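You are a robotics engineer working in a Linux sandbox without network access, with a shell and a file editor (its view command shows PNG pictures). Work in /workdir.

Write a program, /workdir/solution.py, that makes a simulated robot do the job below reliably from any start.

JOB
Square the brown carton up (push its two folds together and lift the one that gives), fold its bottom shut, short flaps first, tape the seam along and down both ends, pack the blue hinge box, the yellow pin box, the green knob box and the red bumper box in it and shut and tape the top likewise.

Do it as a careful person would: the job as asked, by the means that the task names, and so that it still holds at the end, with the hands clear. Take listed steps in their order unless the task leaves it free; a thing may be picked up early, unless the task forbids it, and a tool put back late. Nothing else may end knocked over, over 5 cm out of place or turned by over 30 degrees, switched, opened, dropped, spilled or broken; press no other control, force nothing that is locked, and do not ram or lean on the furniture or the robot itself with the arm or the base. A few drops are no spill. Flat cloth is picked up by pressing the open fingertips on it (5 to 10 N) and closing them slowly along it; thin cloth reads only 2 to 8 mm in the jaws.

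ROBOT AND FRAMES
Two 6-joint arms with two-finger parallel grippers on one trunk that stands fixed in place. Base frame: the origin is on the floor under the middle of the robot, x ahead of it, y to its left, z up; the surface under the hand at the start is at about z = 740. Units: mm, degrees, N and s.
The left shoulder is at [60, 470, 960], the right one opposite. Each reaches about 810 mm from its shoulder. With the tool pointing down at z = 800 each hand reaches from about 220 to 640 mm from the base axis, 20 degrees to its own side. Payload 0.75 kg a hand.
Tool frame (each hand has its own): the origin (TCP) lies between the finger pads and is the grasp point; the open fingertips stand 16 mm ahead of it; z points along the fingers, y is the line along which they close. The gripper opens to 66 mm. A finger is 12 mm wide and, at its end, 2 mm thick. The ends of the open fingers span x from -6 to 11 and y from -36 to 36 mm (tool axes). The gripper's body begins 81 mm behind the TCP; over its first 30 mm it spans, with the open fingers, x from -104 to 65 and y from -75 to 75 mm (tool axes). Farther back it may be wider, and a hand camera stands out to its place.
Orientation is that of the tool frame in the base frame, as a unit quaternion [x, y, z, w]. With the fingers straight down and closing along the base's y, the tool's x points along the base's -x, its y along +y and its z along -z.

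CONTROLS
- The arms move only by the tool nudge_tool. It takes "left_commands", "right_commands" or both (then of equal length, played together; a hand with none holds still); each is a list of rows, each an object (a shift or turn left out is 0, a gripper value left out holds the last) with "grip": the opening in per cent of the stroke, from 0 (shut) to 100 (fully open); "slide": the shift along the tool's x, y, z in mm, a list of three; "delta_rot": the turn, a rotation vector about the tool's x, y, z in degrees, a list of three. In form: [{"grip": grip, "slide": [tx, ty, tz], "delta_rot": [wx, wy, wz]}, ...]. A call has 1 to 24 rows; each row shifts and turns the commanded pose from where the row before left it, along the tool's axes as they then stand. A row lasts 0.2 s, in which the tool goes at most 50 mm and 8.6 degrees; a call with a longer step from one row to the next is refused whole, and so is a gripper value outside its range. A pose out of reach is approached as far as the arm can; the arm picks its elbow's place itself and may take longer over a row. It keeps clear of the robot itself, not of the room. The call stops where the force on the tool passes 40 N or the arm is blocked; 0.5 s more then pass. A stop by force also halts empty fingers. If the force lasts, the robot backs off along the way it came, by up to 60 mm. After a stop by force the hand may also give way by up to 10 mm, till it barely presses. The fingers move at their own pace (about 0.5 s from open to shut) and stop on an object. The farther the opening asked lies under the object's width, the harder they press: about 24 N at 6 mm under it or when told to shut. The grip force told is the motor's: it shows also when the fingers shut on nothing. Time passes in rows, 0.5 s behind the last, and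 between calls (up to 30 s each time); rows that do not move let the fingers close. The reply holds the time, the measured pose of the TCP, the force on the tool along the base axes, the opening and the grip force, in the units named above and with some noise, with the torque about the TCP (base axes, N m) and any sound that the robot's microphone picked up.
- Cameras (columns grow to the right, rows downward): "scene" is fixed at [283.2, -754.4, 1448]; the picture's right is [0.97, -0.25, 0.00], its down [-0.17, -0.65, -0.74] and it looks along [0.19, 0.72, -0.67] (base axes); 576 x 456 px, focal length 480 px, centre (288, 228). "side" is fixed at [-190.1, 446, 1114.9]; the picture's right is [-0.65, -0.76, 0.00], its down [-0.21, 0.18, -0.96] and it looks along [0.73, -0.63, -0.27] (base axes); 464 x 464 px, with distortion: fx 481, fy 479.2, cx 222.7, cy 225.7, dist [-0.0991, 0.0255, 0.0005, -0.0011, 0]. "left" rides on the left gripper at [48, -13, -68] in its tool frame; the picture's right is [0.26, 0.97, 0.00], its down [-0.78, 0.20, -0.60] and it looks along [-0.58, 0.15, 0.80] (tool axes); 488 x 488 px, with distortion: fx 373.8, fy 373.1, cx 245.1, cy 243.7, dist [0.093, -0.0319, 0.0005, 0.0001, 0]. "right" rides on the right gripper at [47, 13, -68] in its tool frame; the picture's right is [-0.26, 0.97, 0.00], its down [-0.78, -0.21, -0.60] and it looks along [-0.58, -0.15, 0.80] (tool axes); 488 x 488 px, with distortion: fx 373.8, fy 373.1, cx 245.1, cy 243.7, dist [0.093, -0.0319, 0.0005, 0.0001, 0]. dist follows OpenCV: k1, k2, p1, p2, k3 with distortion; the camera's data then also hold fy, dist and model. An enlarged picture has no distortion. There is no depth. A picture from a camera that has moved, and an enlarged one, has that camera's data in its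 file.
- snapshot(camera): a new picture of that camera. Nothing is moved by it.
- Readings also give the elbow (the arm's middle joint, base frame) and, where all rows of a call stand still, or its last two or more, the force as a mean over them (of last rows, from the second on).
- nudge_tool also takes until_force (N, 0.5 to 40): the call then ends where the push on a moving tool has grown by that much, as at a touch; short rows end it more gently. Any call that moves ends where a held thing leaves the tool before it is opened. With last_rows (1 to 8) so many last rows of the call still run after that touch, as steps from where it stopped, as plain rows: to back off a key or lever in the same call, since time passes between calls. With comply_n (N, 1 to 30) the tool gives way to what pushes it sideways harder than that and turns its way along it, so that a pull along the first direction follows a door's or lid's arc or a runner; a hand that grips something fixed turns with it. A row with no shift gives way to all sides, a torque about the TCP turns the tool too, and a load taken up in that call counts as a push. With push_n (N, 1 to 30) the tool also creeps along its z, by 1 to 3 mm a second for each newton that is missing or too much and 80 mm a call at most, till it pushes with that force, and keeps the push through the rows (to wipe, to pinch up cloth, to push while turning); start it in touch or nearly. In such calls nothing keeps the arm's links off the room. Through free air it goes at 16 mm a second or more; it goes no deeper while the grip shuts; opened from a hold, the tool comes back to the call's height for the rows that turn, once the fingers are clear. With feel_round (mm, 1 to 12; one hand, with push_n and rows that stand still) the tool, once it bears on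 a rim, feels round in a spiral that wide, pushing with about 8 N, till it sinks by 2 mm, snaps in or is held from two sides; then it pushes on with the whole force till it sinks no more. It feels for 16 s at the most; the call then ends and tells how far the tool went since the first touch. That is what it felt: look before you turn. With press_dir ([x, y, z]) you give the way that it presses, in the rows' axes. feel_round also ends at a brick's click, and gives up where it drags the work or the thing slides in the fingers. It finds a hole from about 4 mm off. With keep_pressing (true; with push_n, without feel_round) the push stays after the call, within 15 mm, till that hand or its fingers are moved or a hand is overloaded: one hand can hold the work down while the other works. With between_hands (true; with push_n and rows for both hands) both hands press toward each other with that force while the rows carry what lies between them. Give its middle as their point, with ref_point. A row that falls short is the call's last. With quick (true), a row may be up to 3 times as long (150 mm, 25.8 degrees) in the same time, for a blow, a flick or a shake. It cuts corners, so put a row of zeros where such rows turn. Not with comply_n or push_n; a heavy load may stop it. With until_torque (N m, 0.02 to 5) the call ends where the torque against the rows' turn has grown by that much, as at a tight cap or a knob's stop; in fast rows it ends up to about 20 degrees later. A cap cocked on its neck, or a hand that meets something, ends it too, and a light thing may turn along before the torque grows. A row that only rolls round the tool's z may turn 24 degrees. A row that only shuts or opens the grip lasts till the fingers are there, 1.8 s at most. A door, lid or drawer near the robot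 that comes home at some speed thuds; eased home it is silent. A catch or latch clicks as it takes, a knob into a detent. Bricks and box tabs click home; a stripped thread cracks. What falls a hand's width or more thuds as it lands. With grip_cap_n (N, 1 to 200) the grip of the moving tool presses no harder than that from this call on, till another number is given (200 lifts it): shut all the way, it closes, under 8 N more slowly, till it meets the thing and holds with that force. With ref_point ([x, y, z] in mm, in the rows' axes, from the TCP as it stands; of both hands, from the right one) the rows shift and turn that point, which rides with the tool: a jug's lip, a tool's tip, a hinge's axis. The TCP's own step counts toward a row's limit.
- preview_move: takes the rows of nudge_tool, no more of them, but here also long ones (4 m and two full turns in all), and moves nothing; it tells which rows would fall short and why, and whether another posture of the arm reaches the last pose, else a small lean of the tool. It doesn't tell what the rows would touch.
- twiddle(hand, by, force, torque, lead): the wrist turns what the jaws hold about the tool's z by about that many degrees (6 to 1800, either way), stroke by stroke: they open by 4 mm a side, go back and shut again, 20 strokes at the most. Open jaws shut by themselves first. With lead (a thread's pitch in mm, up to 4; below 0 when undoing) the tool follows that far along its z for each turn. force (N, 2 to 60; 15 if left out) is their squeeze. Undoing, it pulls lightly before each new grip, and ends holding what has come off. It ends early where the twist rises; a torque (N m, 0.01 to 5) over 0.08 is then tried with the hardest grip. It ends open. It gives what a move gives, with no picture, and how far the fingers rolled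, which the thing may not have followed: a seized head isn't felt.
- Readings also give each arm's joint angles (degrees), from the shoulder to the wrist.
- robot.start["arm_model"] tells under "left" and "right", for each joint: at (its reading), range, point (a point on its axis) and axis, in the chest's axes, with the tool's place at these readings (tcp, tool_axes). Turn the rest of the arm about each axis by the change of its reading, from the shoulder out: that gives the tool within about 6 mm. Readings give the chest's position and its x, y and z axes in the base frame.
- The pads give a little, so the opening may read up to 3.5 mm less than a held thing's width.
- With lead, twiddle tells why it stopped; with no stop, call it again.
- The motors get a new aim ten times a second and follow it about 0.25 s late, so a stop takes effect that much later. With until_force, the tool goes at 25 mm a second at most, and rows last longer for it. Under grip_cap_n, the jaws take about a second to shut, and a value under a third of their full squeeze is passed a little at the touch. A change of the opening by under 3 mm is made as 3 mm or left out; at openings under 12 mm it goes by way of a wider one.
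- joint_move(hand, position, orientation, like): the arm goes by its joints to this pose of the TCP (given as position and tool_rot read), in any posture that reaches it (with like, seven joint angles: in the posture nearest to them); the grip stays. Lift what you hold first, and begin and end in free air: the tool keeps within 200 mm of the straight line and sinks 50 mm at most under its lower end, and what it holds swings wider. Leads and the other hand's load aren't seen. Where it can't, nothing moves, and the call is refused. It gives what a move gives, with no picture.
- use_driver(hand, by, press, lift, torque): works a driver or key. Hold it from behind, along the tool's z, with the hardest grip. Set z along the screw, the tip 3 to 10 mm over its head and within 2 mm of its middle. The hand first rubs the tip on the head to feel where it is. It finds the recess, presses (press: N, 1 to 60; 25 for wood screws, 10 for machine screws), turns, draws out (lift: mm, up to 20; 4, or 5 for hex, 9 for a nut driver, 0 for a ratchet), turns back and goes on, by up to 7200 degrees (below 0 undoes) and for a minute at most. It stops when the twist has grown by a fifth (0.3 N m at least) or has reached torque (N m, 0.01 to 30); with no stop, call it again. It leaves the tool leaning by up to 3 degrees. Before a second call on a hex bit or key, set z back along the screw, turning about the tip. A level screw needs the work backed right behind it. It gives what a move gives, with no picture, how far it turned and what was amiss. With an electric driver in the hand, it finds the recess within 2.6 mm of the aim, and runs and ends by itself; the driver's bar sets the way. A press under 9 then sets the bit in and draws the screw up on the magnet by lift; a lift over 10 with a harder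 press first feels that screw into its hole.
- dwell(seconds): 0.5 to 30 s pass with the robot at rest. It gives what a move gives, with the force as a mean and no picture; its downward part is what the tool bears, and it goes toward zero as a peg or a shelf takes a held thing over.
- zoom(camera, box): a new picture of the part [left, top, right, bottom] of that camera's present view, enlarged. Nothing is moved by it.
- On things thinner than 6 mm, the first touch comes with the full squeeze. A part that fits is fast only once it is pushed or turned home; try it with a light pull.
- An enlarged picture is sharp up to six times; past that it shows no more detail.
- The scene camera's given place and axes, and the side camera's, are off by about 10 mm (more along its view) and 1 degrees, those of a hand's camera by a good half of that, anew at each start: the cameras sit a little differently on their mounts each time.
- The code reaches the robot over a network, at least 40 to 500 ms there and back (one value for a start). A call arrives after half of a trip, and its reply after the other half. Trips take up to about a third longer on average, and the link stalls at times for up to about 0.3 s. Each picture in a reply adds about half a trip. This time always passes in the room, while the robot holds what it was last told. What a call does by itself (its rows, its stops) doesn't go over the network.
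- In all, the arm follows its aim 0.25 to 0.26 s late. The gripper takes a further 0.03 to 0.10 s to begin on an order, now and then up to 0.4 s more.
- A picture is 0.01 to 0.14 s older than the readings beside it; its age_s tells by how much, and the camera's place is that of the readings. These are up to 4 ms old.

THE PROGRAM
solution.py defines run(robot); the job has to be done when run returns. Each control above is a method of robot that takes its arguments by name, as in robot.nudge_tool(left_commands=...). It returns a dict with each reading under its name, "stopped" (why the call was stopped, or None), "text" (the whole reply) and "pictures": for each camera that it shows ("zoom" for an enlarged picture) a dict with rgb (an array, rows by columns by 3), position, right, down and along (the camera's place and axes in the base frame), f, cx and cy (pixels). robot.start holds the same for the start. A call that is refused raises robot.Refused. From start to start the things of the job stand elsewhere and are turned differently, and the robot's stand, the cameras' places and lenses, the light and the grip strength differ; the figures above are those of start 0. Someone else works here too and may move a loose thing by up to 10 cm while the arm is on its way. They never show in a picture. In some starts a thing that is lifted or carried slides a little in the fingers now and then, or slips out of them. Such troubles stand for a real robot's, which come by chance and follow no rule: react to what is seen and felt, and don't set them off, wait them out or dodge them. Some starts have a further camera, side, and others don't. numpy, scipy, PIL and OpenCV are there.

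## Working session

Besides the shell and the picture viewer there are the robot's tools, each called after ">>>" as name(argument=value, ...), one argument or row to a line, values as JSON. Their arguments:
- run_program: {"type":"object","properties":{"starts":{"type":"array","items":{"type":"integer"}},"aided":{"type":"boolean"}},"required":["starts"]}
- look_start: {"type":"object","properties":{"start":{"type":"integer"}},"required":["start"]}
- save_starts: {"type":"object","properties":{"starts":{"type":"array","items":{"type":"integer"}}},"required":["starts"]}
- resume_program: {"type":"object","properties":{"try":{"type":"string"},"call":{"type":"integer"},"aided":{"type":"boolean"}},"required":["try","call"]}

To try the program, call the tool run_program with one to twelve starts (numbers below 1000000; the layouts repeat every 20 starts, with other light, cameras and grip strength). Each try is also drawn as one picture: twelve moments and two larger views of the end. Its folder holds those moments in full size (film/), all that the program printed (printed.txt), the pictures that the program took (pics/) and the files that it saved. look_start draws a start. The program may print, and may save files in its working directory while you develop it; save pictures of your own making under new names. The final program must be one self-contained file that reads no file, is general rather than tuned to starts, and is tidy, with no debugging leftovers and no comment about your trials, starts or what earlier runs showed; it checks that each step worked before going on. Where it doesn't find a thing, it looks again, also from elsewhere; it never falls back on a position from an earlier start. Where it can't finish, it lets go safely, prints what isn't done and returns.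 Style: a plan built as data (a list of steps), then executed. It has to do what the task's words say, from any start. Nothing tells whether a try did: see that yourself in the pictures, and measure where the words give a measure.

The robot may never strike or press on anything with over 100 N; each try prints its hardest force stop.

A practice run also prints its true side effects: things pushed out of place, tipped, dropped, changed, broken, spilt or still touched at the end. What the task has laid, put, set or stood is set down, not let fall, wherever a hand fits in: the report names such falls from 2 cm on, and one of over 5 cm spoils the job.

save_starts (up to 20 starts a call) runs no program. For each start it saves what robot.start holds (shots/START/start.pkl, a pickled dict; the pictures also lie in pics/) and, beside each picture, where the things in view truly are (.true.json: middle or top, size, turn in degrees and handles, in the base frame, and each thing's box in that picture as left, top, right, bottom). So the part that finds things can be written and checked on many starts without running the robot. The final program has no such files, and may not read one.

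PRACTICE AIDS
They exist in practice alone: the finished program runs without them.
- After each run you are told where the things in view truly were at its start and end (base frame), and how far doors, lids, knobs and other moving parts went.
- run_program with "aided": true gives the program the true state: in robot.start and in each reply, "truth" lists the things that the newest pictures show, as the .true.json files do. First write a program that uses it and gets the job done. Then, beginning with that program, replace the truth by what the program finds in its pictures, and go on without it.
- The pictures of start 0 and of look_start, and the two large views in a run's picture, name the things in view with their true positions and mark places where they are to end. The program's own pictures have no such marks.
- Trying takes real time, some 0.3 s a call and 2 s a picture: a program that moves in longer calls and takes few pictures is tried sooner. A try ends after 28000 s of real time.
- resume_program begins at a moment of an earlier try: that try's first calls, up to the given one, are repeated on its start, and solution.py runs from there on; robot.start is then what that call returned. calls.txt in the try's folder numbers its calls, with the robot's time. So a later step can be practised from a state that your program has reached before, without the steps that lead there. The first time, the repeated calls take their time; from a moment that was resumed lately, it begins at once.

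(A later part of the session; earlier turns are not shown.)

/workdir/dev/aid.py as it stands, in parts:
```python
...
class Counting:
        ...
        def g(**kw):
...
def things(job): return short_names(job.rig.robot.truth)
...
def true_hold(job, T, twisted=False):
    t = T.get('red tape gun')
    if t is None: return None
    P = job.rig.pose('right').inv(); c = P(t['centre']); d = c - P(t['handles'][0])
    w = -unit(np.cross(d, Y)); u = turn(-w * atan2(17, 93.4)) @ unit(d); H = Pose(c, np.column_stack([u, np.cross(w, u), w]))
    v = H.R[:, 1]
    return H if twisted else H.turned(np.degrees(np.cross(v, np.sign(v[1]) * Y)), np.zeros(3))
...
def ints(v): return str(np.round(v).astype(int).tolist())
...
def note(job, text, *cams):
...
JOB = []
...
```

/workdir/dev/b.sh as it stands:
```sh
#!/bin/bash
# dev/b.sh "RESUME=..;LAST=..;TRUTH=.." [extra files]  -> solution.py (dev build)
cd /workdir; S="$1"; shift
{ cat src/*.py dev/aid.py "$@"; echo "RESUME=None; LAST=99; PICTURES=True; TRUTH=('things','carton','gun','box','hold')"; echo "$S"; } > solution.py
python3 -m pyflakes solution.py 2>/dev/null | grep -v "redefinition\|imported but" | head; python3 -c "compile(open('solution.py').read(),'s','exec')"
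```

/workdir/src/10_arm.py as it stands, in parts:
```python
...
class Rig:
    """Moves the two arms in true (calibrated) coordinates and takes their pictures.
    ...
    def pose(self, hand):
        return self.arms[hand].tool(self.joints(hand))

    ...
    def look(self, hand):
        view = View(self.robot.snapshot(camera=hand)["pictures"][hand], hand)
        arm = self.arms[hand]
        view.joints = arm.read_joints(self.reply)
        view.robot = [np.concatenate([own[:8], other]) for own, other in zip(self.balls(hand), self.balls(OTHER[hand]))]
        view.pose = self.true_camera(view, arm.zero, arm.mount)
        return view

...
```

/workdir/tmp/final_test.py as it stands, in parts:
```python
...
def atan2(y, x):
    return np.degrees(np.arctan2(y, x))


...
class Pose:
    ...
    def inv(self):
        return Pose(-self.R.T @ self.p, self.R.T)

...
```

```bash
cd /workdir; cat > tmp/p1.py <<'EOF'
_move = Rig.move
def _m(rig, hand, *poses, **kw):
    r = _move(rig, hand, *poses, **kw)
    job = JOB[0]
    if job.hold is not None:
        v = rig.look('right'); H = true_hold(job, things(job), True); g = H.inv() if H else None
        cv2.imwrite(f'm{rig.robot.n}.png', v.rgb[..., ::-1])
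        note(job, f'moved {len(poses)} tcp{ints(rig.pose("right").p)} true hold ' + (f'{ints(g.p)} phi{atan2(-g.R[2, 2], g.R[0, 2]):.0f}' if H else '?'))
    return r
Rig.move = _m
EOF
grep -n "class View" -A14 src/10_arm.py | head -30; dev/b.sh "RESUME='094_start11/13';LAST=14;PICTURES=False" tmp/p1.py
```

```text
140:class View:
141-    """A picture together with the pose and the lens of its camera."""
142-
143-    def __init__(self, picture, camera):
144-        self.camera = camera
145-        self.rgb = picture["rgb"]
146-        self.given = self.pose = picture_pose(picture)
147-        self.focal = vec(picture["f"], picture.get("fy", picture["f"]))
148-        self.centre = vec(picture["cx"], picture["cy"])
149-        self.dist = np.array(picture.get("dist", np.zeros(5)), float)
150-        self.joints = None   # as read, of the camera's arm
151-        self.robot = None    # centres and radii of balls that fill what shows of the robot
152-
153-    def pixels(self, points, pose=None):
154-        """Where points show; those behind or far beside the camera land far outside."""
```

>>> resume_program(
  try="094_start11",
  call=280,
  aided=true,
)

```text
start 11: the program ran to its end; ended at 595 s after 16 calls; force stops 0; side effects: none; picture: runs/095_start11/film.png
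truly, at the start (base frame, mm): brown carton middle [444.0, -178.0, 742.0], turned -95.0 degrees; blue hinge box middle [395.0, 180.0, 769.0], turned -90.0 degrees; brown carton inside top [400.0, -174.0, 828.0], turned -95.0 degrees; yellow pin box middle [395.0, 65.0, 764.0], turned -90.0 degrees; green knob box middle [485.0, 180.0, 769.0], turned -90.0 degrees; red bumper box middle [485.0, 65.0, 761.0], turned -90.0 degrees; brown carton front bottom flap middle [351.0, -169.0, 742.0], turned to 0.0 degrees (shut 90.0, open 0.0); brown carton left bottom flap middle [358.0, -135.0, 749.0], turned to 0.0 degrees (shut 90.0, open 0.0); brown carton back bottom flap middle [335.0, -338.0, 752.0], turned to 0.0 degrees (shut 90.0, open 0.0); brown carton left wall middle [447.0, -143.0, 749.0], turned to 2.0 degrees (shut 90.0, open 0.0); brown carton back wall middle [429.0, -347.0, 752.0], turned to 178.0 degrees (shut 90.0, open 0.0); spares board middle [440.0, 125.0, 744.0], turned -90.0 degrees; brown carton left top flap middle [537.0, -151.0, 749.0], turned to 0.0 degrees (shut 90.0, open 0.0); brown carton front top flap middle [537.0, -186.0, 742.0], turned to 0.0 degrees (shut 90.0, open 0.0); brown carton back top flap middle [522.0, -355.0, 752.0], turned to 0.0 degrees (shut 90.0, open 0.0)
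truly, at the end (base frame, mm): brown carton middle [308.0, -243.0, 876.0], turned -52.0 degrees; blue hinge box middle [395.0, 180.0, 769.0], turned -90.0 degrees; brown carton inside top [376.0, -189.0, 921.0], turned -52.0 degrees; yellow pin box middle [395.0, 65.0, 764.0], turned -90.0 degrees; green knob box middle [485.0, 180.0, 769.0], turned -90.0 degrees; red bumper box middle [485.0, 65.0, 761.0], turned -90.0 degrees; red tape gun middle [555.0, -535.0, 769.0], turned 11.0 degrees; brown carton front top flap middle [309.0, -241.0, 783.0], turned to 2.2 degrees (shut 90.0, open 0.0); brown carton front bottom flap middle [342.0, -216.0, 927.0], turned to 90.2 degrees (shut 90.0, open 0.0); brown carton back bottom flap middle [414.0, -167.0, 927.0], turned to 90.3 degrees (shut 90.0, open 0.0); spares board middle [440.0, 125.0, 744.0], turned -90.0 degrees
truly, parts that move: brown carton front bottom flap turns from 90 (shut) to 0 (open) degrees: 0 at the start, -0.6 to 90.3 on the way, 90.2 at the end; brown carton left bottom flap turns from 90 (shut) to 0 (open) degrees: 0 at the start, 0 to 127.6 on the way, 90 at the end; brown carton back bottom flap turns from 90 (shut) to 0 (open) degrees: 0 at the start, -0.9 to 90.3 on the way, 90.3 at the end; brown carton left wall turns from 90 (shut) to 0 (open) degrees: 2 at the start, 2 to 135 on the way, 88.2 at the end; brown carton back wall turns from 90 (shut) to 0 (open) degrees: 178 at the start, 45 to 178 on the way, 91.8 at the end; brown carton left top flap turns from 90 (shut) to 0 (open) degrees: 0 at the start, 0 to 0 on the way, -0 at the end; brown carton front top flap turns from 90 (shut) to 0 (open) degrees: 0 at the start, -1.4 to 11.2 on the way, 2.2 at the end; brown carton back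 top flap turns from 90 (shut) to 0 (open) degrees: 0 at the start, -7 to 3.3 on the way, 1.1 at the end
end 296 [378, -192, 876] yaw126 k0 u[90, 90, 90, 90]
```

```bash
cd /workdir; cut -c1-220 runs/095_start11/notes.txt; ls runs/095_start11/*.png; python3 -c "
import cv2,glob,numpy as np
f=sorted(glob.glob('runs/095_start11/m*.png')); im=[cv2.resize(cv2.imread(x),(330,330)) for x in f][:6]
while len(im)<6: im.append(im[0]*0)
cv2.imwrite('tmp/a.png',np.vstack([np.hstack(im[:3]),np.hstack(im[3:])]))"
```

```text
== 13 put the tape gun back
#282 moved 3 tcp[533,-384,1152] true hold [-46,-12,-1] phi44 Re[0,-1,2] f[-6,-1,3] w22 | d[1,2,0] r[0,0,0] k2 u[90,90,90,90] | roller[-167,-11,49] lean-14
#283 hold[-44,-15,-4] phi43 tw2 roller[-168,-9,52] Re[0,-1,2] f[-6,-1,3] w22 | d[1,2,0] r[0,0,0] k2 u[90,90,90,90] | roller[-167,-11,49] lean-14
#286 moved 8 tcp[444,-589,972] true hold [-129,-26,5] phi61 Re[9,-12,23] f[-7,5,-1] w29 | d[1,2,0] r[0,0,-2] k0 u[90,90,90,90] | roller[-270,24,-158] lean-27
#288 moved 1 tcp[438,-583,941] true hold [-126,-24,5] phi72 Re[2,-7,7] f[-8,5,11] w26 | d[1,2,0] r[0,0,0] k2 u[90,90,90,90] | roller[-202,44,-159] lean-43
#291 moved 9 tcp[439,-578,769] true hold [-123,-20,2] phi44 Re[4,-1,4] f[-4,1,2] w22 | d[1,2,0] r[0,0,0] k2 u[90,90,90,90] | roller[-488,-31,-155] lean93
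#293 moved 1 tcp[439,-577,768] true hold [-123,-20,2] phi44 Re[4,-1,3] f[-3,0,-4] w22 | d[1,2,0] r[0,0,0] k2 u[90,90,90,90] | roller[-488,-31,-154] lean94
#293 down Re[4,-1,3] f[-3,0,-4] w22 | d[1,2,0] r[0,0,0] k2 u[90,90,90,90] | roller[-488,-31,-154] lean94
-- 14.ck call 296 49s peak12 [378,-192,876] yaw126 k0 u[90,90,90,90]
runs/095_start11/film.png
runs/095_start11/m282.png
runs/095_start11/m286.png
runs/095_start11/m288.png
runs/095_start11/m291.png
runs/095_start11/m293.png
```

View /workdir/tmp/a.png

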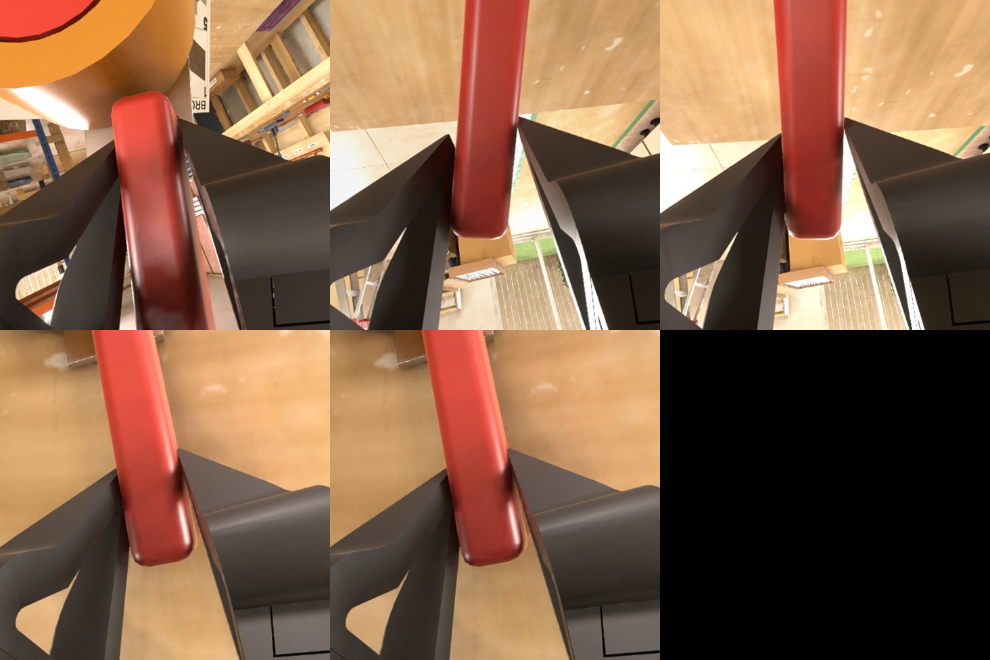

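```bash
cd /workdir; sed -n 275,300p runs/095_start11/calls.txt | cut -c1-100; sed -n 170,447p src/10_arm.py
```

```text
275 550.5 s snapshot
276 554.7 s nudge_tool
277 557.7 s nudge_tool
278 559.6 s nudge_tool
279 563.3 s nudge_tool
280 564.5 s dwell
281 569.1 s nudge_tool
282 569.3 s snapshot
283 569.6 s snapshot
284 575.9 s nudge_tool
285 577.6 s nudge_tool
286 577.9 s snapshot
287 579.3 s nudge_tool
288 579.5 s snapshot
289 585.2 s nudge_tool
290 588.7 s nudge_tool
291 589.0 s snapshot
292 590.1 s nudge_tool
293 590.3 s snapshot
294 591.5 s nudge_tool
295 593.6 s nudge_tool
296 594.9 s dwell
        rays = self.local_rays(pixels) @ self.pose.R.T
        return self.pose.p + rays * (z - self.pose.p[2]) / np.minimum(rays[..., 2:], -1e-3)

    def inside(self, pixels, border=3):
        size = vec(*self.rgb.shape[1::-1])
        return ((pixels >= border) & (pixels <= size - 1 - border)).all(-1)


class Rig:
    """Moves the two arms in true (calibrated) coordinates and takes their pictures.

    The joints are soft, so each command is aimed off by what friction, sag and
    the wanted force will take away.
    """
    STROKE = 66.0
    sounds = ""
    PARKED = {"left": vec(-15, -25, 115, 0, 85, -15), "right": vec(15, -25, 115, 0, 85, 15)}

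    def __init__(self, robot):
        self.robot = robot
        self.reply = robot.start
        self.arms = {h: Arm(h, robot.start) for h in HANDS}
        self.sent, self.aim, self.push, self.trend, self.trim, self.load = {}, {}, {}, {}, {}, {}
        self.held = {hand: [] for hand in HANDS}   # balls in the tool frame
        self.point = {hand: np.zeros(3) for hand in HANDS}   # where in the tool frame forces act
        self.blocks = {}                           # the things to keep clear of, by name
        self.adrift = set()                        # the hands whose command is only guessed
        for hand in HANDS:
            self.load[hand] = (0.0, np.zeros(3))
            self.take_over(hand)

    def take_over(self, hand):
        """Go on from the measured pose, since the robot has not followed all that was sent."""
        self.adrift.add(hand)
        self.sent[hand] = self.arms[hand].read_pose(self.reply)
        self.aim[hand] = self.arms[hand].read_joints(self.reply)
        self.push[hand], self.trend[hand], self.trim[hand] = np.zeros(3), np.zeros(6), np.zeros(6)

    def shift(self, by):
        """The arms have turned out to stand this far from where they were taken to."""
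        for hand, arm in self.arms.items():
            arm.shoulder, arm.offset, self.sent[hand] = arm.shoulder + by, arm.offset + by, self.sent[hand] + by

    def joints(self, hand):
        return self.arms[hand].read_joints(self.reply) + self.arms[hand].zero

    def pose(self, hand):
        return self.arms[hand].tool(self.joints(hand))

    def aimed(self, hand):
        return self.arms[hand].tool(self.aim[hand] + self.arms[hand].zero).pushing(self.push[hand])

    def width(self, hand):
        return self.reply[hand + "_gripper_width"]

    def call(self, control, **arguments):
        self.reply = getattr(self.robot, control)(**arguments)
        self.sounds += str(self.reply.get("heard", ""))
        return self.reply

    def heard(self):
        """The sounds since this was last asked."""
        sounds, self.sounds = self.sounds, ""
        return sounds

    def wait(self, seconds=0.5):
        self.call("dwell", seconds=seconds)

    def grip(self, hand, width, **options):
        """Set the opening in mm; returns the opening that the fingers came to."""
        rows = [{"grip": float(np.clip(100 * width / self.STROKE, 0, 100))}]
        self.call("nudge_tool", **{hand + "_commands": rows}, **options)
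        if self.reply["stopped"]:
            self.take_over(hand)
        return self.width(hand)

    def command(self, hand, q, force):
        """The pose to send so that the arm comes to these true joint angles."""
        arm, (weight, middle) = self.arms[hand], self.load[hand]
        read = q - arm.zero
        self.trend[hand] = np.clip(self.trend[hand] + (read - self.aim[hand]) / 0.2, -1, 1)
        self.aim[hand], self.push[hand] = read, force
        past = (arm.FRICTION * self.trend[hand] + self.trim[hand] + arm.sag(q)
                + arm.give(q, force, arm.tool(q)(self.point[hand])) + arm.give(q, weight * Z, arm.tool(q)(middle)))
        return arm.tool(np.clip(read + past, arm.LOW + 0.5, arm.HIGH - 0.5))

    def play(self, tracks):
        """Run equally long lists of (true joint angles, force)."""
        rows = {h: [] for h in tracks}
        for points in zip(*tracks.values()):
            goals = {h: self.command(h, *point) for h, point in zip(tracks, points)}
            count = max(1, int(np.ceil(max(np.divide(self.sent[h].gap(goals[h]), (48, 8.3)).max() for h in goals))))
            for hand, goal in goals.items():
                for left in range(count, 0, -1):
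                    pose = self.sent[hand].toward(goal, 1 / left)
                    step, self.sent[hand] = self.sent[hand].inv() @ pose, pose
                    rows[hand].append({"slide": step.p.tolist(), "delta_rot": turn_of(step.R).tolist()})
        for first in range(0, len(rows[hand]), 24):
            self.call("nudge_tool", **{h + "_commands": r[first:first + 24] for h, r in rows.items()})
            if self.reply["stopped"]:
                for hand in tracks:
                    self.take_over(hand)
                raise Stopped(self.reply["stopped"])
            if "out of reach" in self.reply["text"]:
                for hand in tracks:
                    self.take_over(hand)
                    with suppress(self.robot.Refused):
                        self.jump(hand, self.joints(hand))
                raise OutOfReach("the arm cannot follow its way")

    def tracks(self, paths, step=35.0, swing=7.0):
        """Joint angles and forces along straight lines through equally many poses for each hand."""
        here = {h: self.aimed(h) for h in paths}
        tracks = {h: [(self.aim[h] + self.arms[h].zero, None)] for h in paths}
        for goals in zip(*paths.values()):
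            gaps = np.array([(*here[h].gap(goal), norm(goal.force - here[h].force)) for h, goal in zip(paths, goals)])
            done, stride = 0.0, 1 / max(1, np.ceil((gaps / (step, swing, step)).max()))
            while done < 0.9999:
                for share in np.minimum(1, done + stride / 2 ** np.arange(6)):
                    poses = {h: here[h].toward(goal, share) for h, goal in zip(paths, goals)}
                    joints = {h: self.arms[h].joints(poses[h], tracks[h][-1][0]) for h in paths}
                    for hand, q in joints.items():
                        if self.arms[hand].margin(q) < 1.5:
                            raise Failed(f"the {hand} hand cannot reach {poses[hand].p.round()}")
                    if all(np.abs(q - tracks[h][-1][0]).max() < 11 for h, q in joints.items()):
                        break
                for hand in paths:
                    tracks[hand].append((joints[hand], poses[hand].force))
                done = share
            here = dict(zip(paths, goals))
        return {h: track[1:] for h, track in tracks.items()}

    def move_both(self, paths, step=35.0, swing=7.0):
        self.play(self.tracks(paths, step, swing))

    def move(self, hand, *poses, **pace):
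        self.move_both({hand: poses}, **pace)

    def swing(self, goals, step=38.0):
        """Go to these true joint angles (a set for each hand), straight in joint space."""
        starts = {h: self.aim[h] + self.arms[h].zero for h in goals}
        count = 1
        for hand, goal in goals.items():
            self.trim[hand] = np.zeros(6)
            poses = [self.arms[hand].tool(q) for q in np.linspace(starts[hand], goal, 13)]
            gaps = np.array([a.gap(b) for a, b in zip(poses, poses[1:])])
            count = max(count, int(np.ceil(12 * (gaps / (step, step / 5)).max())))
        self.play({h: [(q, np.zeros(3)) for q in np.linspace(starts[h], goal, count + 1)[1:]]
                   for h, goal in goals.items()})

    def solids(self, but=()):
        return [solid for name, thing in self.blocks.items() if name not in but for solid in thing.solids()]

    def balls(self, hand):
        centres, radii = self.arms[hand].balls(self.joints(hand), self.width(hand), self.held[hand])
        return centres[0], radii

    def clearance(self, hand, postures, but=()):
        """For each posture, how near the arm comes to a block or to the other arm."""
        centres, radii = self.arms[hand].balls(postures, self.width(hand), self.held[hand])
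        theirs, sizes = self.balls(OTHER[hand])
        gaps = [(cdist(centres.reshape(-1, 3), theirs) - sizes).min(1).reshape(len(centres), -1)]
        for pose, half in self.solids(but):
            beyond = np.abs(pose.inv()(centres)) - half
            gaps.append(np.linalg.norm(np.maximum(beyond, 0), axis=-1) + np.minimum(beyond.max(-1), 0))
        return (np.min(gaps, 0) - radii).min(1)

    def route(self, hand, goal, room=30.0):
        """Postures to swing through so that the arm gets to the goal clear of everything."""
        arm, weights = self.arms[hand], vec(7, 7, 5, 2.5, 3.5, 1.5)
        ends = np.array([self.aim[hand] + arm.zero, goal])
        near = self.clearance(hand, ends) - 2

        def length(*postures):
            return np.linalg.norm(np.diff(postures, axis=0) * weights, axis=1).sum()

        def free(a, b):
            postures = np.linspace(a, b, 2 + int(length(a, b) / 15))
            away = np.linalg.norm((postures[:, None] - ends) * weights, axis=-1)
            return (self.clearance(hand, postures) >= np.minimum(room, (near + 0.12 * away).min(1))).all()

        if free(*ends):
            return [goal]
        random, reached, routes = np.random.default_rng(0), ([], []), []
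        for i in range(900):
            middle = ends[0] + random.uniform() * (ends[1] - ends[0])
            via = np.clip(middle + random.normal(size=6) * (50 + i / 3) / weights,
                          arm.LOW + arm.zero + 5, arm.HIGH + arm.zero - 5)
            linked = [free(end, via) for end in ends]
            if all(linked):
                routes.append([via, goal])
            elif any(linked):
                side = linked.index(True)
                reached[side].append(via)
                for other in sorted(reached[1 - side], key=lambda q: length(q, via))[:2]:
                    if free(via, other):
                        routes.append([other, via, goal] if side else [via, other, goal])
            if len(routes) >= 12:
                break
        if not routes:
            raise Failed(f"the {hand} arm finds no free way")
        return min(routes, key=lambda vias: length(ends[0], *vias))

    def ease(self, hand, poses, but=()):
        """The least of the degrees left to the joints on a way, and the millimetres of room where it starts."""
        return max(room if q is None else min(room, self.clearance(hand, q, but)[0])
                   for room, q in self.arms[hand].ways(poses))

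    def travel(self, hand, *poses, step=38.0):
        """Go through free air to the first of these poses, in a posture that suits them all."""
        self.go(hand, self.arms[hand].posture(poses, self.joints(hand)), step)

    def go(self, hand, goal, step=38.0):
        for q in self.route(hand, goal):
            try:
                self.swing({hand: q}, step)
            except OutOfReach:   # rows cannot always lead the wrist through its straight posture
                self.jump(hand, q)
        shift, twist = self.pose(hand).gap(self.aimed(hand))
        if shift > 18 or twist > 6 or np.abs(self.joints(hand) - goal).max() > 30:
            self.jump(hand, goal)
        elif hand in self.adrift or shift > 8 or twist > 2:
            with suppress(self.robot.Refused):
                self.jump(hand, goal)

    def back_off(self, hand):
        """Draw the empty hand back, the way that leaves it the most room."""
        pose = self.aimed(hand)
        ways = [pose.back(60), pose + 60 * Z, pose.back(30) + 30 * Z]
        joints = [self.arms[hand].joints(way, self.joints(hand)) for way in ways]
        rooms = [self.clearance(hand, q)[0] if self.arms[hand].margin(q) > 3 else -np.inf for q in joints]
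        with suppress(Failed):
            self.move(hand, ways[np.argmax(rooms)], step=12)

    def parked(self, hand):
        return norm(self.joints(hand) - self.PARKED[hand]) < 10

    def park(self, *hands):
        for hand in hands:
            self.go(hand, self.PARKED[hand])

    def jump(self, hand, q):
        """Let the robot find its own way to these true joint angles; the command is then known exactly."""
        arm = self.arms[hand]
        aim = np.clip(q - arm.zero + arm.sag(q), arm.LOW + 0.5, arm.HIGH - 0.5)
        pose = arm.tool(aim)
        self.call("joint_move", hand=hand, position=(pose.p - arm.offset).tolist(),
                  orientation=Rotation.from_matrix(pose.R).as_quat().tolist(),
                  like=np.insert(aim * arm.mirror, 2, 0).tolist())
        self.take_over(hand)
        if not self.reply["stopped"]:
            self.sent[hand], self.aim[hand] = pose, q - arm.zero
            self.adrift.discard(hand)

    def settle(self, hands, within=1.0, tries=4):
        """In free air, aim off by what the joints still fall short."""
        for _ in range(tries):
            off = [h for h in hands if max(self.pose(h).gap(self.aimed(h))) > within]
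            if not off:
                return
            for hand in off:
                miss = self.aim[hand] - self.arms[hand].read_joints(self.reply)
                self.trim[hand] = self.trim[hand] + 0.8 * miss
                self.trend[hand] = np.clip(self.trend[hand] + miss / 0.4, -1, 1)
            self.move_both({h: [self.aimed(h)] for h in off})

    def look(self, hand):
        view = View(self.robot.snapshot(camera=hand)["pictures"][hand], hand)
        arm = self.arms[hand]
        view.joints = arm.read_joints(self.reply)
        view.robot = [np.concatenate([own[:8], other]) for own, other in zip(self.balls(hand), self.balls(OTHER[hand]))]
        view.pose = self.true_camera(view, arm.zero, arm.mount)
        return view

    def true_camera(self, view, zero, mount):
        arm = self.arms[view.camera]
        return arm.tool(view.joints + zero) @ mount @ arm.tool(view.joints).inv() @ (view.given + arm.offset)
```

```bash
cd /workdir; cat src/00_head.py; sed -n 1,139p src/10_arm.py; sed -n 153,170p src/10_arm.py
```

```text
"""Erect a flat carton, tape its bottom, pack four boxes and tape its top.

Lengths are in mm and angles in degrees, in the robot's base frame.
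"""
from contextlib import suppress
from copy import copy
from functools import cached_property
from itertools import product

import cv2
import numpy as np
from scipy.ndimage import gaussian_filter1d, map_coordinates
from scipy.optimize import least_squares
from scipy.spatial.distance import cdist
from scipy.spatial.transform import Rotation

HANDS = ("left", "right")
OTHER = {"left": "right", "right": "left"}
SIDE = {"left": 1, "right": -1}
X, Y, Z = np.eye(3)


class Failed(Exception):
    """A step did not work out."""


class Stopped(Failed):
    """The robot has cut a move short."""


class OutOfReach(Stopped):
    """The robot could not follow a row."""


# ---------------------------------------------------------------- geometry

def vec(*v):
    return np.array(v, float)


def norm(v):
    return float(np.linalg.norm(v))


def unit(v):
    v = np.asarray(v, float)
    return v / np.linalg.norm(v, axis=-1, keepdims=True)


def sin(a):
    return np.sin(np.radians(a))


def cos(a):
    return np.cos(np.radians(a))


def atan2(y, x):
    return np.degrees(np.arctan2(y, x))


def wrap(a, period=360.0):
    return (a + period / 2) % period - period / 2


def rx(a):
    c, s = cos(a), sin(a)
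    return np.array([[1, 0, 0], [0, c, -s], [0, s, c]])


def ry(a):
    c, s = cos(a), sin(a)
    return np.array([[c, 0, s], [0, 1, 0], [-s, 0, c]])


def rz(a):
    c, s = cos(a), sin(a)
    return np.array([[c, -s, 0], [s, c, 0], [0, 0, 1]])


def turn(rotvec):
    return cv2.Rodrigues(np.radians(np.asarray(rotvec, float)))[0]


def turn_of(matrix):
    return np.degrees(Rotation.from_matrix(matrix).as_rotvec())


def axes(z, y=None, x=None):
    """Axes with this z, and y (or x) as near as can be to the one given."""
    z = unit(z)
    x = unit(np.cross(y, z) if x is None else x - z * (z @ x))
    return np.column_stack([x, np.cross(z, x), z])


class Pose:
    """A rigid frame; `pose @ other` chains frames, `pose(points)` maps points.

    As a goal for a hand it may also carry the force (N) that the hand is to exert there.
    """
    force = np.zeros(3)

    def __init__(self, p=(0, 0, 0), R=None):
        self.p = np.array(p, float)
        self.R = np.eye(3) if R is None else np.array(R, float)

    def __matmul__(self, other):
        return Pose(self(other.p), self.R @ other.R)

    def __call__(self, points):
        return np.asarray(points, float) @ self.R.T + self.p

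    def __add__(self, shift):
        return Pose(self.p + shift, self.R)

    def __sub__(self, shift):
        return Pose(self.p - shift, self.R)

    def inv(self):
        return Pose(-self.R.T @ self.p, self.R.T)

    def pushing(self, force):
        pose = Pose(self.p, self.R)
        pose.force = np.asarray(force, float)
        return pose

    def back(self, distance):
        return self + -distance * self.R[:, 2]

    def turned(self, rotvec, about):
        R = turn(rotvec)
        return Pose(about + R @ (self.p - about), R @ self.R)

    def toward(self, other, share):
        return Pose(self.p + share * (other.p - self.p),
                    self.R @ turn(share * turn_of(self.R.T @ other.R))
                    ).pushing(self.force + share * (other.force - self.force))

    def gap(self, other):
        return norm(other.p - self.p), norm(turn_of(self.R.T @ other.R))

    @property
    def yaw(self):
        return atan2(self.R[1, 0], self.R[0, 0])


def placed(x, y, z, yaw=0.0, roll=0.0):
    return Pose((x, y, z), rz(yaw) @ rx(roll))


def small_pose(six):
    return Pose(six[:3], turn(six[3:6]))


# ---------------------------------------------------------------- the robot

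class Arm:
    """Kinematics of one arm, with the corrections that calibration finds.

    Joint angles are kept in the right arm's sense; the left arm mirrors them.
    """
    UPPER = vec(59.55, 0, 300)
    FORE, HAND = 300.0, 199.7
    LOW = vec(-175, -104, 2, -175, -105, -175)
    HIGH = vec(175, 70, 178, 175, 126, 175)
    STIFFNESS = vec(1350, 4500, 3800, 800, 1600, 250)   # N mm for each degree
    BODY = np.array([(0, -48, -89, 34), (0, 0, -89, 34), (0, 48, -89, 34), (46, -14, -80, 25), (46, 14, -80, 25),
                     (-74, 0, -140, 36), (0, 0, -130, 45), (0, 0, -170, 38)])   # balls: x, y, z, radius
    FRICTION = vec(0.26, 0.6, 0.43, 0.17, 0.13, 0.32)   # degrees that a joint stops short

    offset = np.zeros(3)   # of the arm's true place from the one that its readings go by

    def __init__(self, name, start):
        self.name = name
        self.mirror = vec(-1, 1, 1, -1, 1, -1) if name == "left" else np.ones(6)
        self.shoulder = vec(*start["arm_model"][name]["point"][1]) + np.round(start["chest position"])
        self.zero = np.zeros(6)
        self.mount = Pose()
        self.given_camera = self.read_pose(start).inv() @ picture_pose(start["pictures"][name])

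    def read_pose(self, reply):
        return Pose(reply[self.name + "_position"] + self.offset,
                    Rotation.from_quat(reply[self.name + "_tool_rot"]).as_matrix())

    def read_joints(self, reply):
        coarse = np.delete(reply[self.name + "_joint angles"], 2) * self.mirror
        fine = self.joints(self.read_pose(reply), coarse)
        return coarse if fine is None or np.abs(fine - coarse).max() > 1 else fine

    def links(self, q):
        """Elbow, wrist and tool pose at these joint angles."""
        upper = rz(q[0]) @ ry(q[1])
        fore = upper @ ry(q[2])
        elbow = self.shoulder + upper @ self.UPPER
        wrist = elbow + self.FORE * fore[:, 2]
        R = fore @ rz(q[3]) @ ry(q[4]) @ rz(q[5])
        return elbow, wrist, Pose(wrist + self.HAND * R[:, 2], R)

    def tool(self, q):
        return self.links(q)[2]

    def balls(self, postures, width, held):
        """Centres (for each posture) and radii of balls that fill the arm, its hand and what it holds."""
        q = np.atleast_2d(postures)
        upper = Rotation.from_euler("ZY", q[:, :2], degrees=True)
        fore = Rotation.from_euler("ZY", np.c_[q[:, 0], q[:, 1] + q[:, 2]], degrees=True)
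        R = (fore * Rotation.from_euler("ZYZ", q[:, 3:], degrees=True)).as_matrix()
        elbow = self.shoulder + upper.apply(self.UPPER)
        wrist = elbow + fore.apply(self.FORE * Z)
        fingers = [(3, s * (width / 2 + 1 + 0.22 * d), 16 - d, 5 + 0.3 * d) for s in (1, -1) for d in (5, 22, 45, 70)]
        own = np.vstack([fingers, self.BODY, *held])
        hand = wrist[:, None] + np.einsum("nij,mj->nmi", R, own[:, :3] + self.HAND * Z)
        forearm = np.linspace(wrist, elbow, 7, axis=1)
        return np.concatenate([hand, forearm], 1), np.r_[own[:, 3], [36] * 7]

    def give(self, q, force, at=None):
        """How far the soft joints have to be aimed past q to exert a force, at the TCP or at a point."""
        elbow, wrist, tool = self.links(q)
        across = rz(q[0]) @ Y
        fore = rz(q[0]) @ ry(q[1] + q[2])
        shafts = [Z, across, across, fore[:, 2], fore @ rz(q[3]) @ Y, tool.R[:, 2]]
        levers = (tool.p if at is None else at) - np.array([self.shoulder] * 2 + [elbow] + [wrist] * 3)
        return (np.cross(shafts, levers) @ force) / self.STIFFNESS

    def sag(self, q):
        """How far the joints have to be aimed past q to carry the arm itself."""
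        elbow, _, tool = self.links(q)
        return self.give(q, 12 * Z, elbow) * (0, 1, 0, 0, 0, 0) + self.give(q, 6.2 * Z, tool.back(120).p)

    def joints(self, pose, near=None):
        """Joint angles that give this tool pose, or None if it is too far."""
        w = pose.p - self.HAND * pose.R[:, 2] - self.shoulder
        r, d, a = np.hypot(w[0], w[1]), norm(w), norm(self.UPPER)
        c = (a * a + d * d - self.FORE ** 2) / (2 * a * d)
        if abs(c) > 1:
            return None
        upper = atan2(r, w[2]) - np.degrees(np.arccos(c))
        fore = atan2(r - a * sin(upper), w[2] - a * cos(upper)) % 360
        waist, lift = atan2(w[1], w[0]), upper - atan2(self.UPPER[0], self.UPPER[2])
        M = (rz(waist) @ ry(fore)).T @ pose.R
        bend = np.degrees(np.arccos(np.clip(M[2, 2], -1, 1)))
        both = [vec(waist, lift, fore - lift, atan2(s * M[1, 2], s * M[0, 2]), s * bend,
                    atan2(s * M[2, 1], -s * M[2, 0])) for s in (1, -1)]
        if near is None:
            return both[0]
        return near + min((wrap(q - near) for q in both), key=lambda dq: np.abs(dq).sum())

    def ways(self, poses):
        """For both postures of the wrist: the margin left on a way through these poses, and the first angles.

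        A straight wrist counts as a limit, too.
        """
        first = self.joints(poses[0])
        if first is None:
            return [(-99.0, None)]
        ways = []
        for start in (wrap(first), wrap(first * (1, 1, 1, 1, -1, 1) + (0, 0, 0, 180, 0, 180))):
            q, room = start, self.margin(start)
            for a, b in zip(poses, poses[1:]):
                for share in np.linspace(0, 1, 2 + int(a.gap(b)[1] / 8 + a.gap(b)[0] / 50))[1:]:
                    q = self.joints(a.toward(b, share), q)
                    room = min(room, self.margin(q), 99 if q is None else abs(q[4]))
            ways.append((room, start))
        return ways

    def room(self, poses):
        return max(room for room, _ in self.ways(poses))

    def posture(self, poses, near):
        """Joint angles for the first of these poses from which the arm can go through them all."""
        ways = [(min(room, 8) - np.abs(q - near).sum() / 200, q) for room, q in self.ways(poses) if room > 1.5]
        if not ways:
            raise Failed(f"the {self.name} hand cannot reach {poses[0].p.round()}")
        return max(ways, key=lambda way: way[0])[1]

    def margin(self, q):
        """Degrees left to the nearest limit of a joint's reading, or to its stop, for true joint angles."""
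        if q is None:
            return -99.0
        return min((q - self.LOW - np.maximum(self.zero, -4)).min(), (self.HIGH + np.minimum(self.zero, 4) - q).min())

    @property
    def camera(self):
        """The hand camera's true pose in the tool frame."""
        return self.mount @ self.given_camera


def picture_pose(picture):
    R = np.column_stack([picture["right"], picture["down"], picture["along"]])
    return Pose(picture["position"], Rotation.from_matrix(R).as_matrix())


    def pixels(self, points, pose=None):
        """Where points show; those behind or far beside the camera land far outside."""
        local = (pose or self.pose).inv()(points)
        xy = local[..., :2] / np.maximum(local[..., 2:], 1e-3)
        r2 = np.minimum((xy ** 2).sum(-1, keepdims=True), 1.5)
        xy = xy * (1 + self.dist[0] * r2 + self.dist[1] * r2 ** 2)
        return np.clip(xy * self.focal + self.centre - 0.5, -1e4, 1e4)

    def local_rays(self, pixels):
        xy = seen = (np.asarray(pixels, float) + 0.5 - self.centre) / self.focal
        for _ in range(6):
            r2 = (xy ** 2).sum(-1, keepdims=True)
            xy = seen / (1 + self.dist[0] * r2 + self.dist[1] * r2 ** 2)
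        return unit(np.concatenate([xy, np.ones_like(xy[..., :1])], -1))

    def on_level(self, pixels, z):
        """The points at height z that show at these pixels."""
        rays = self.local_rays(pixels) @ self.pose.R.T
```

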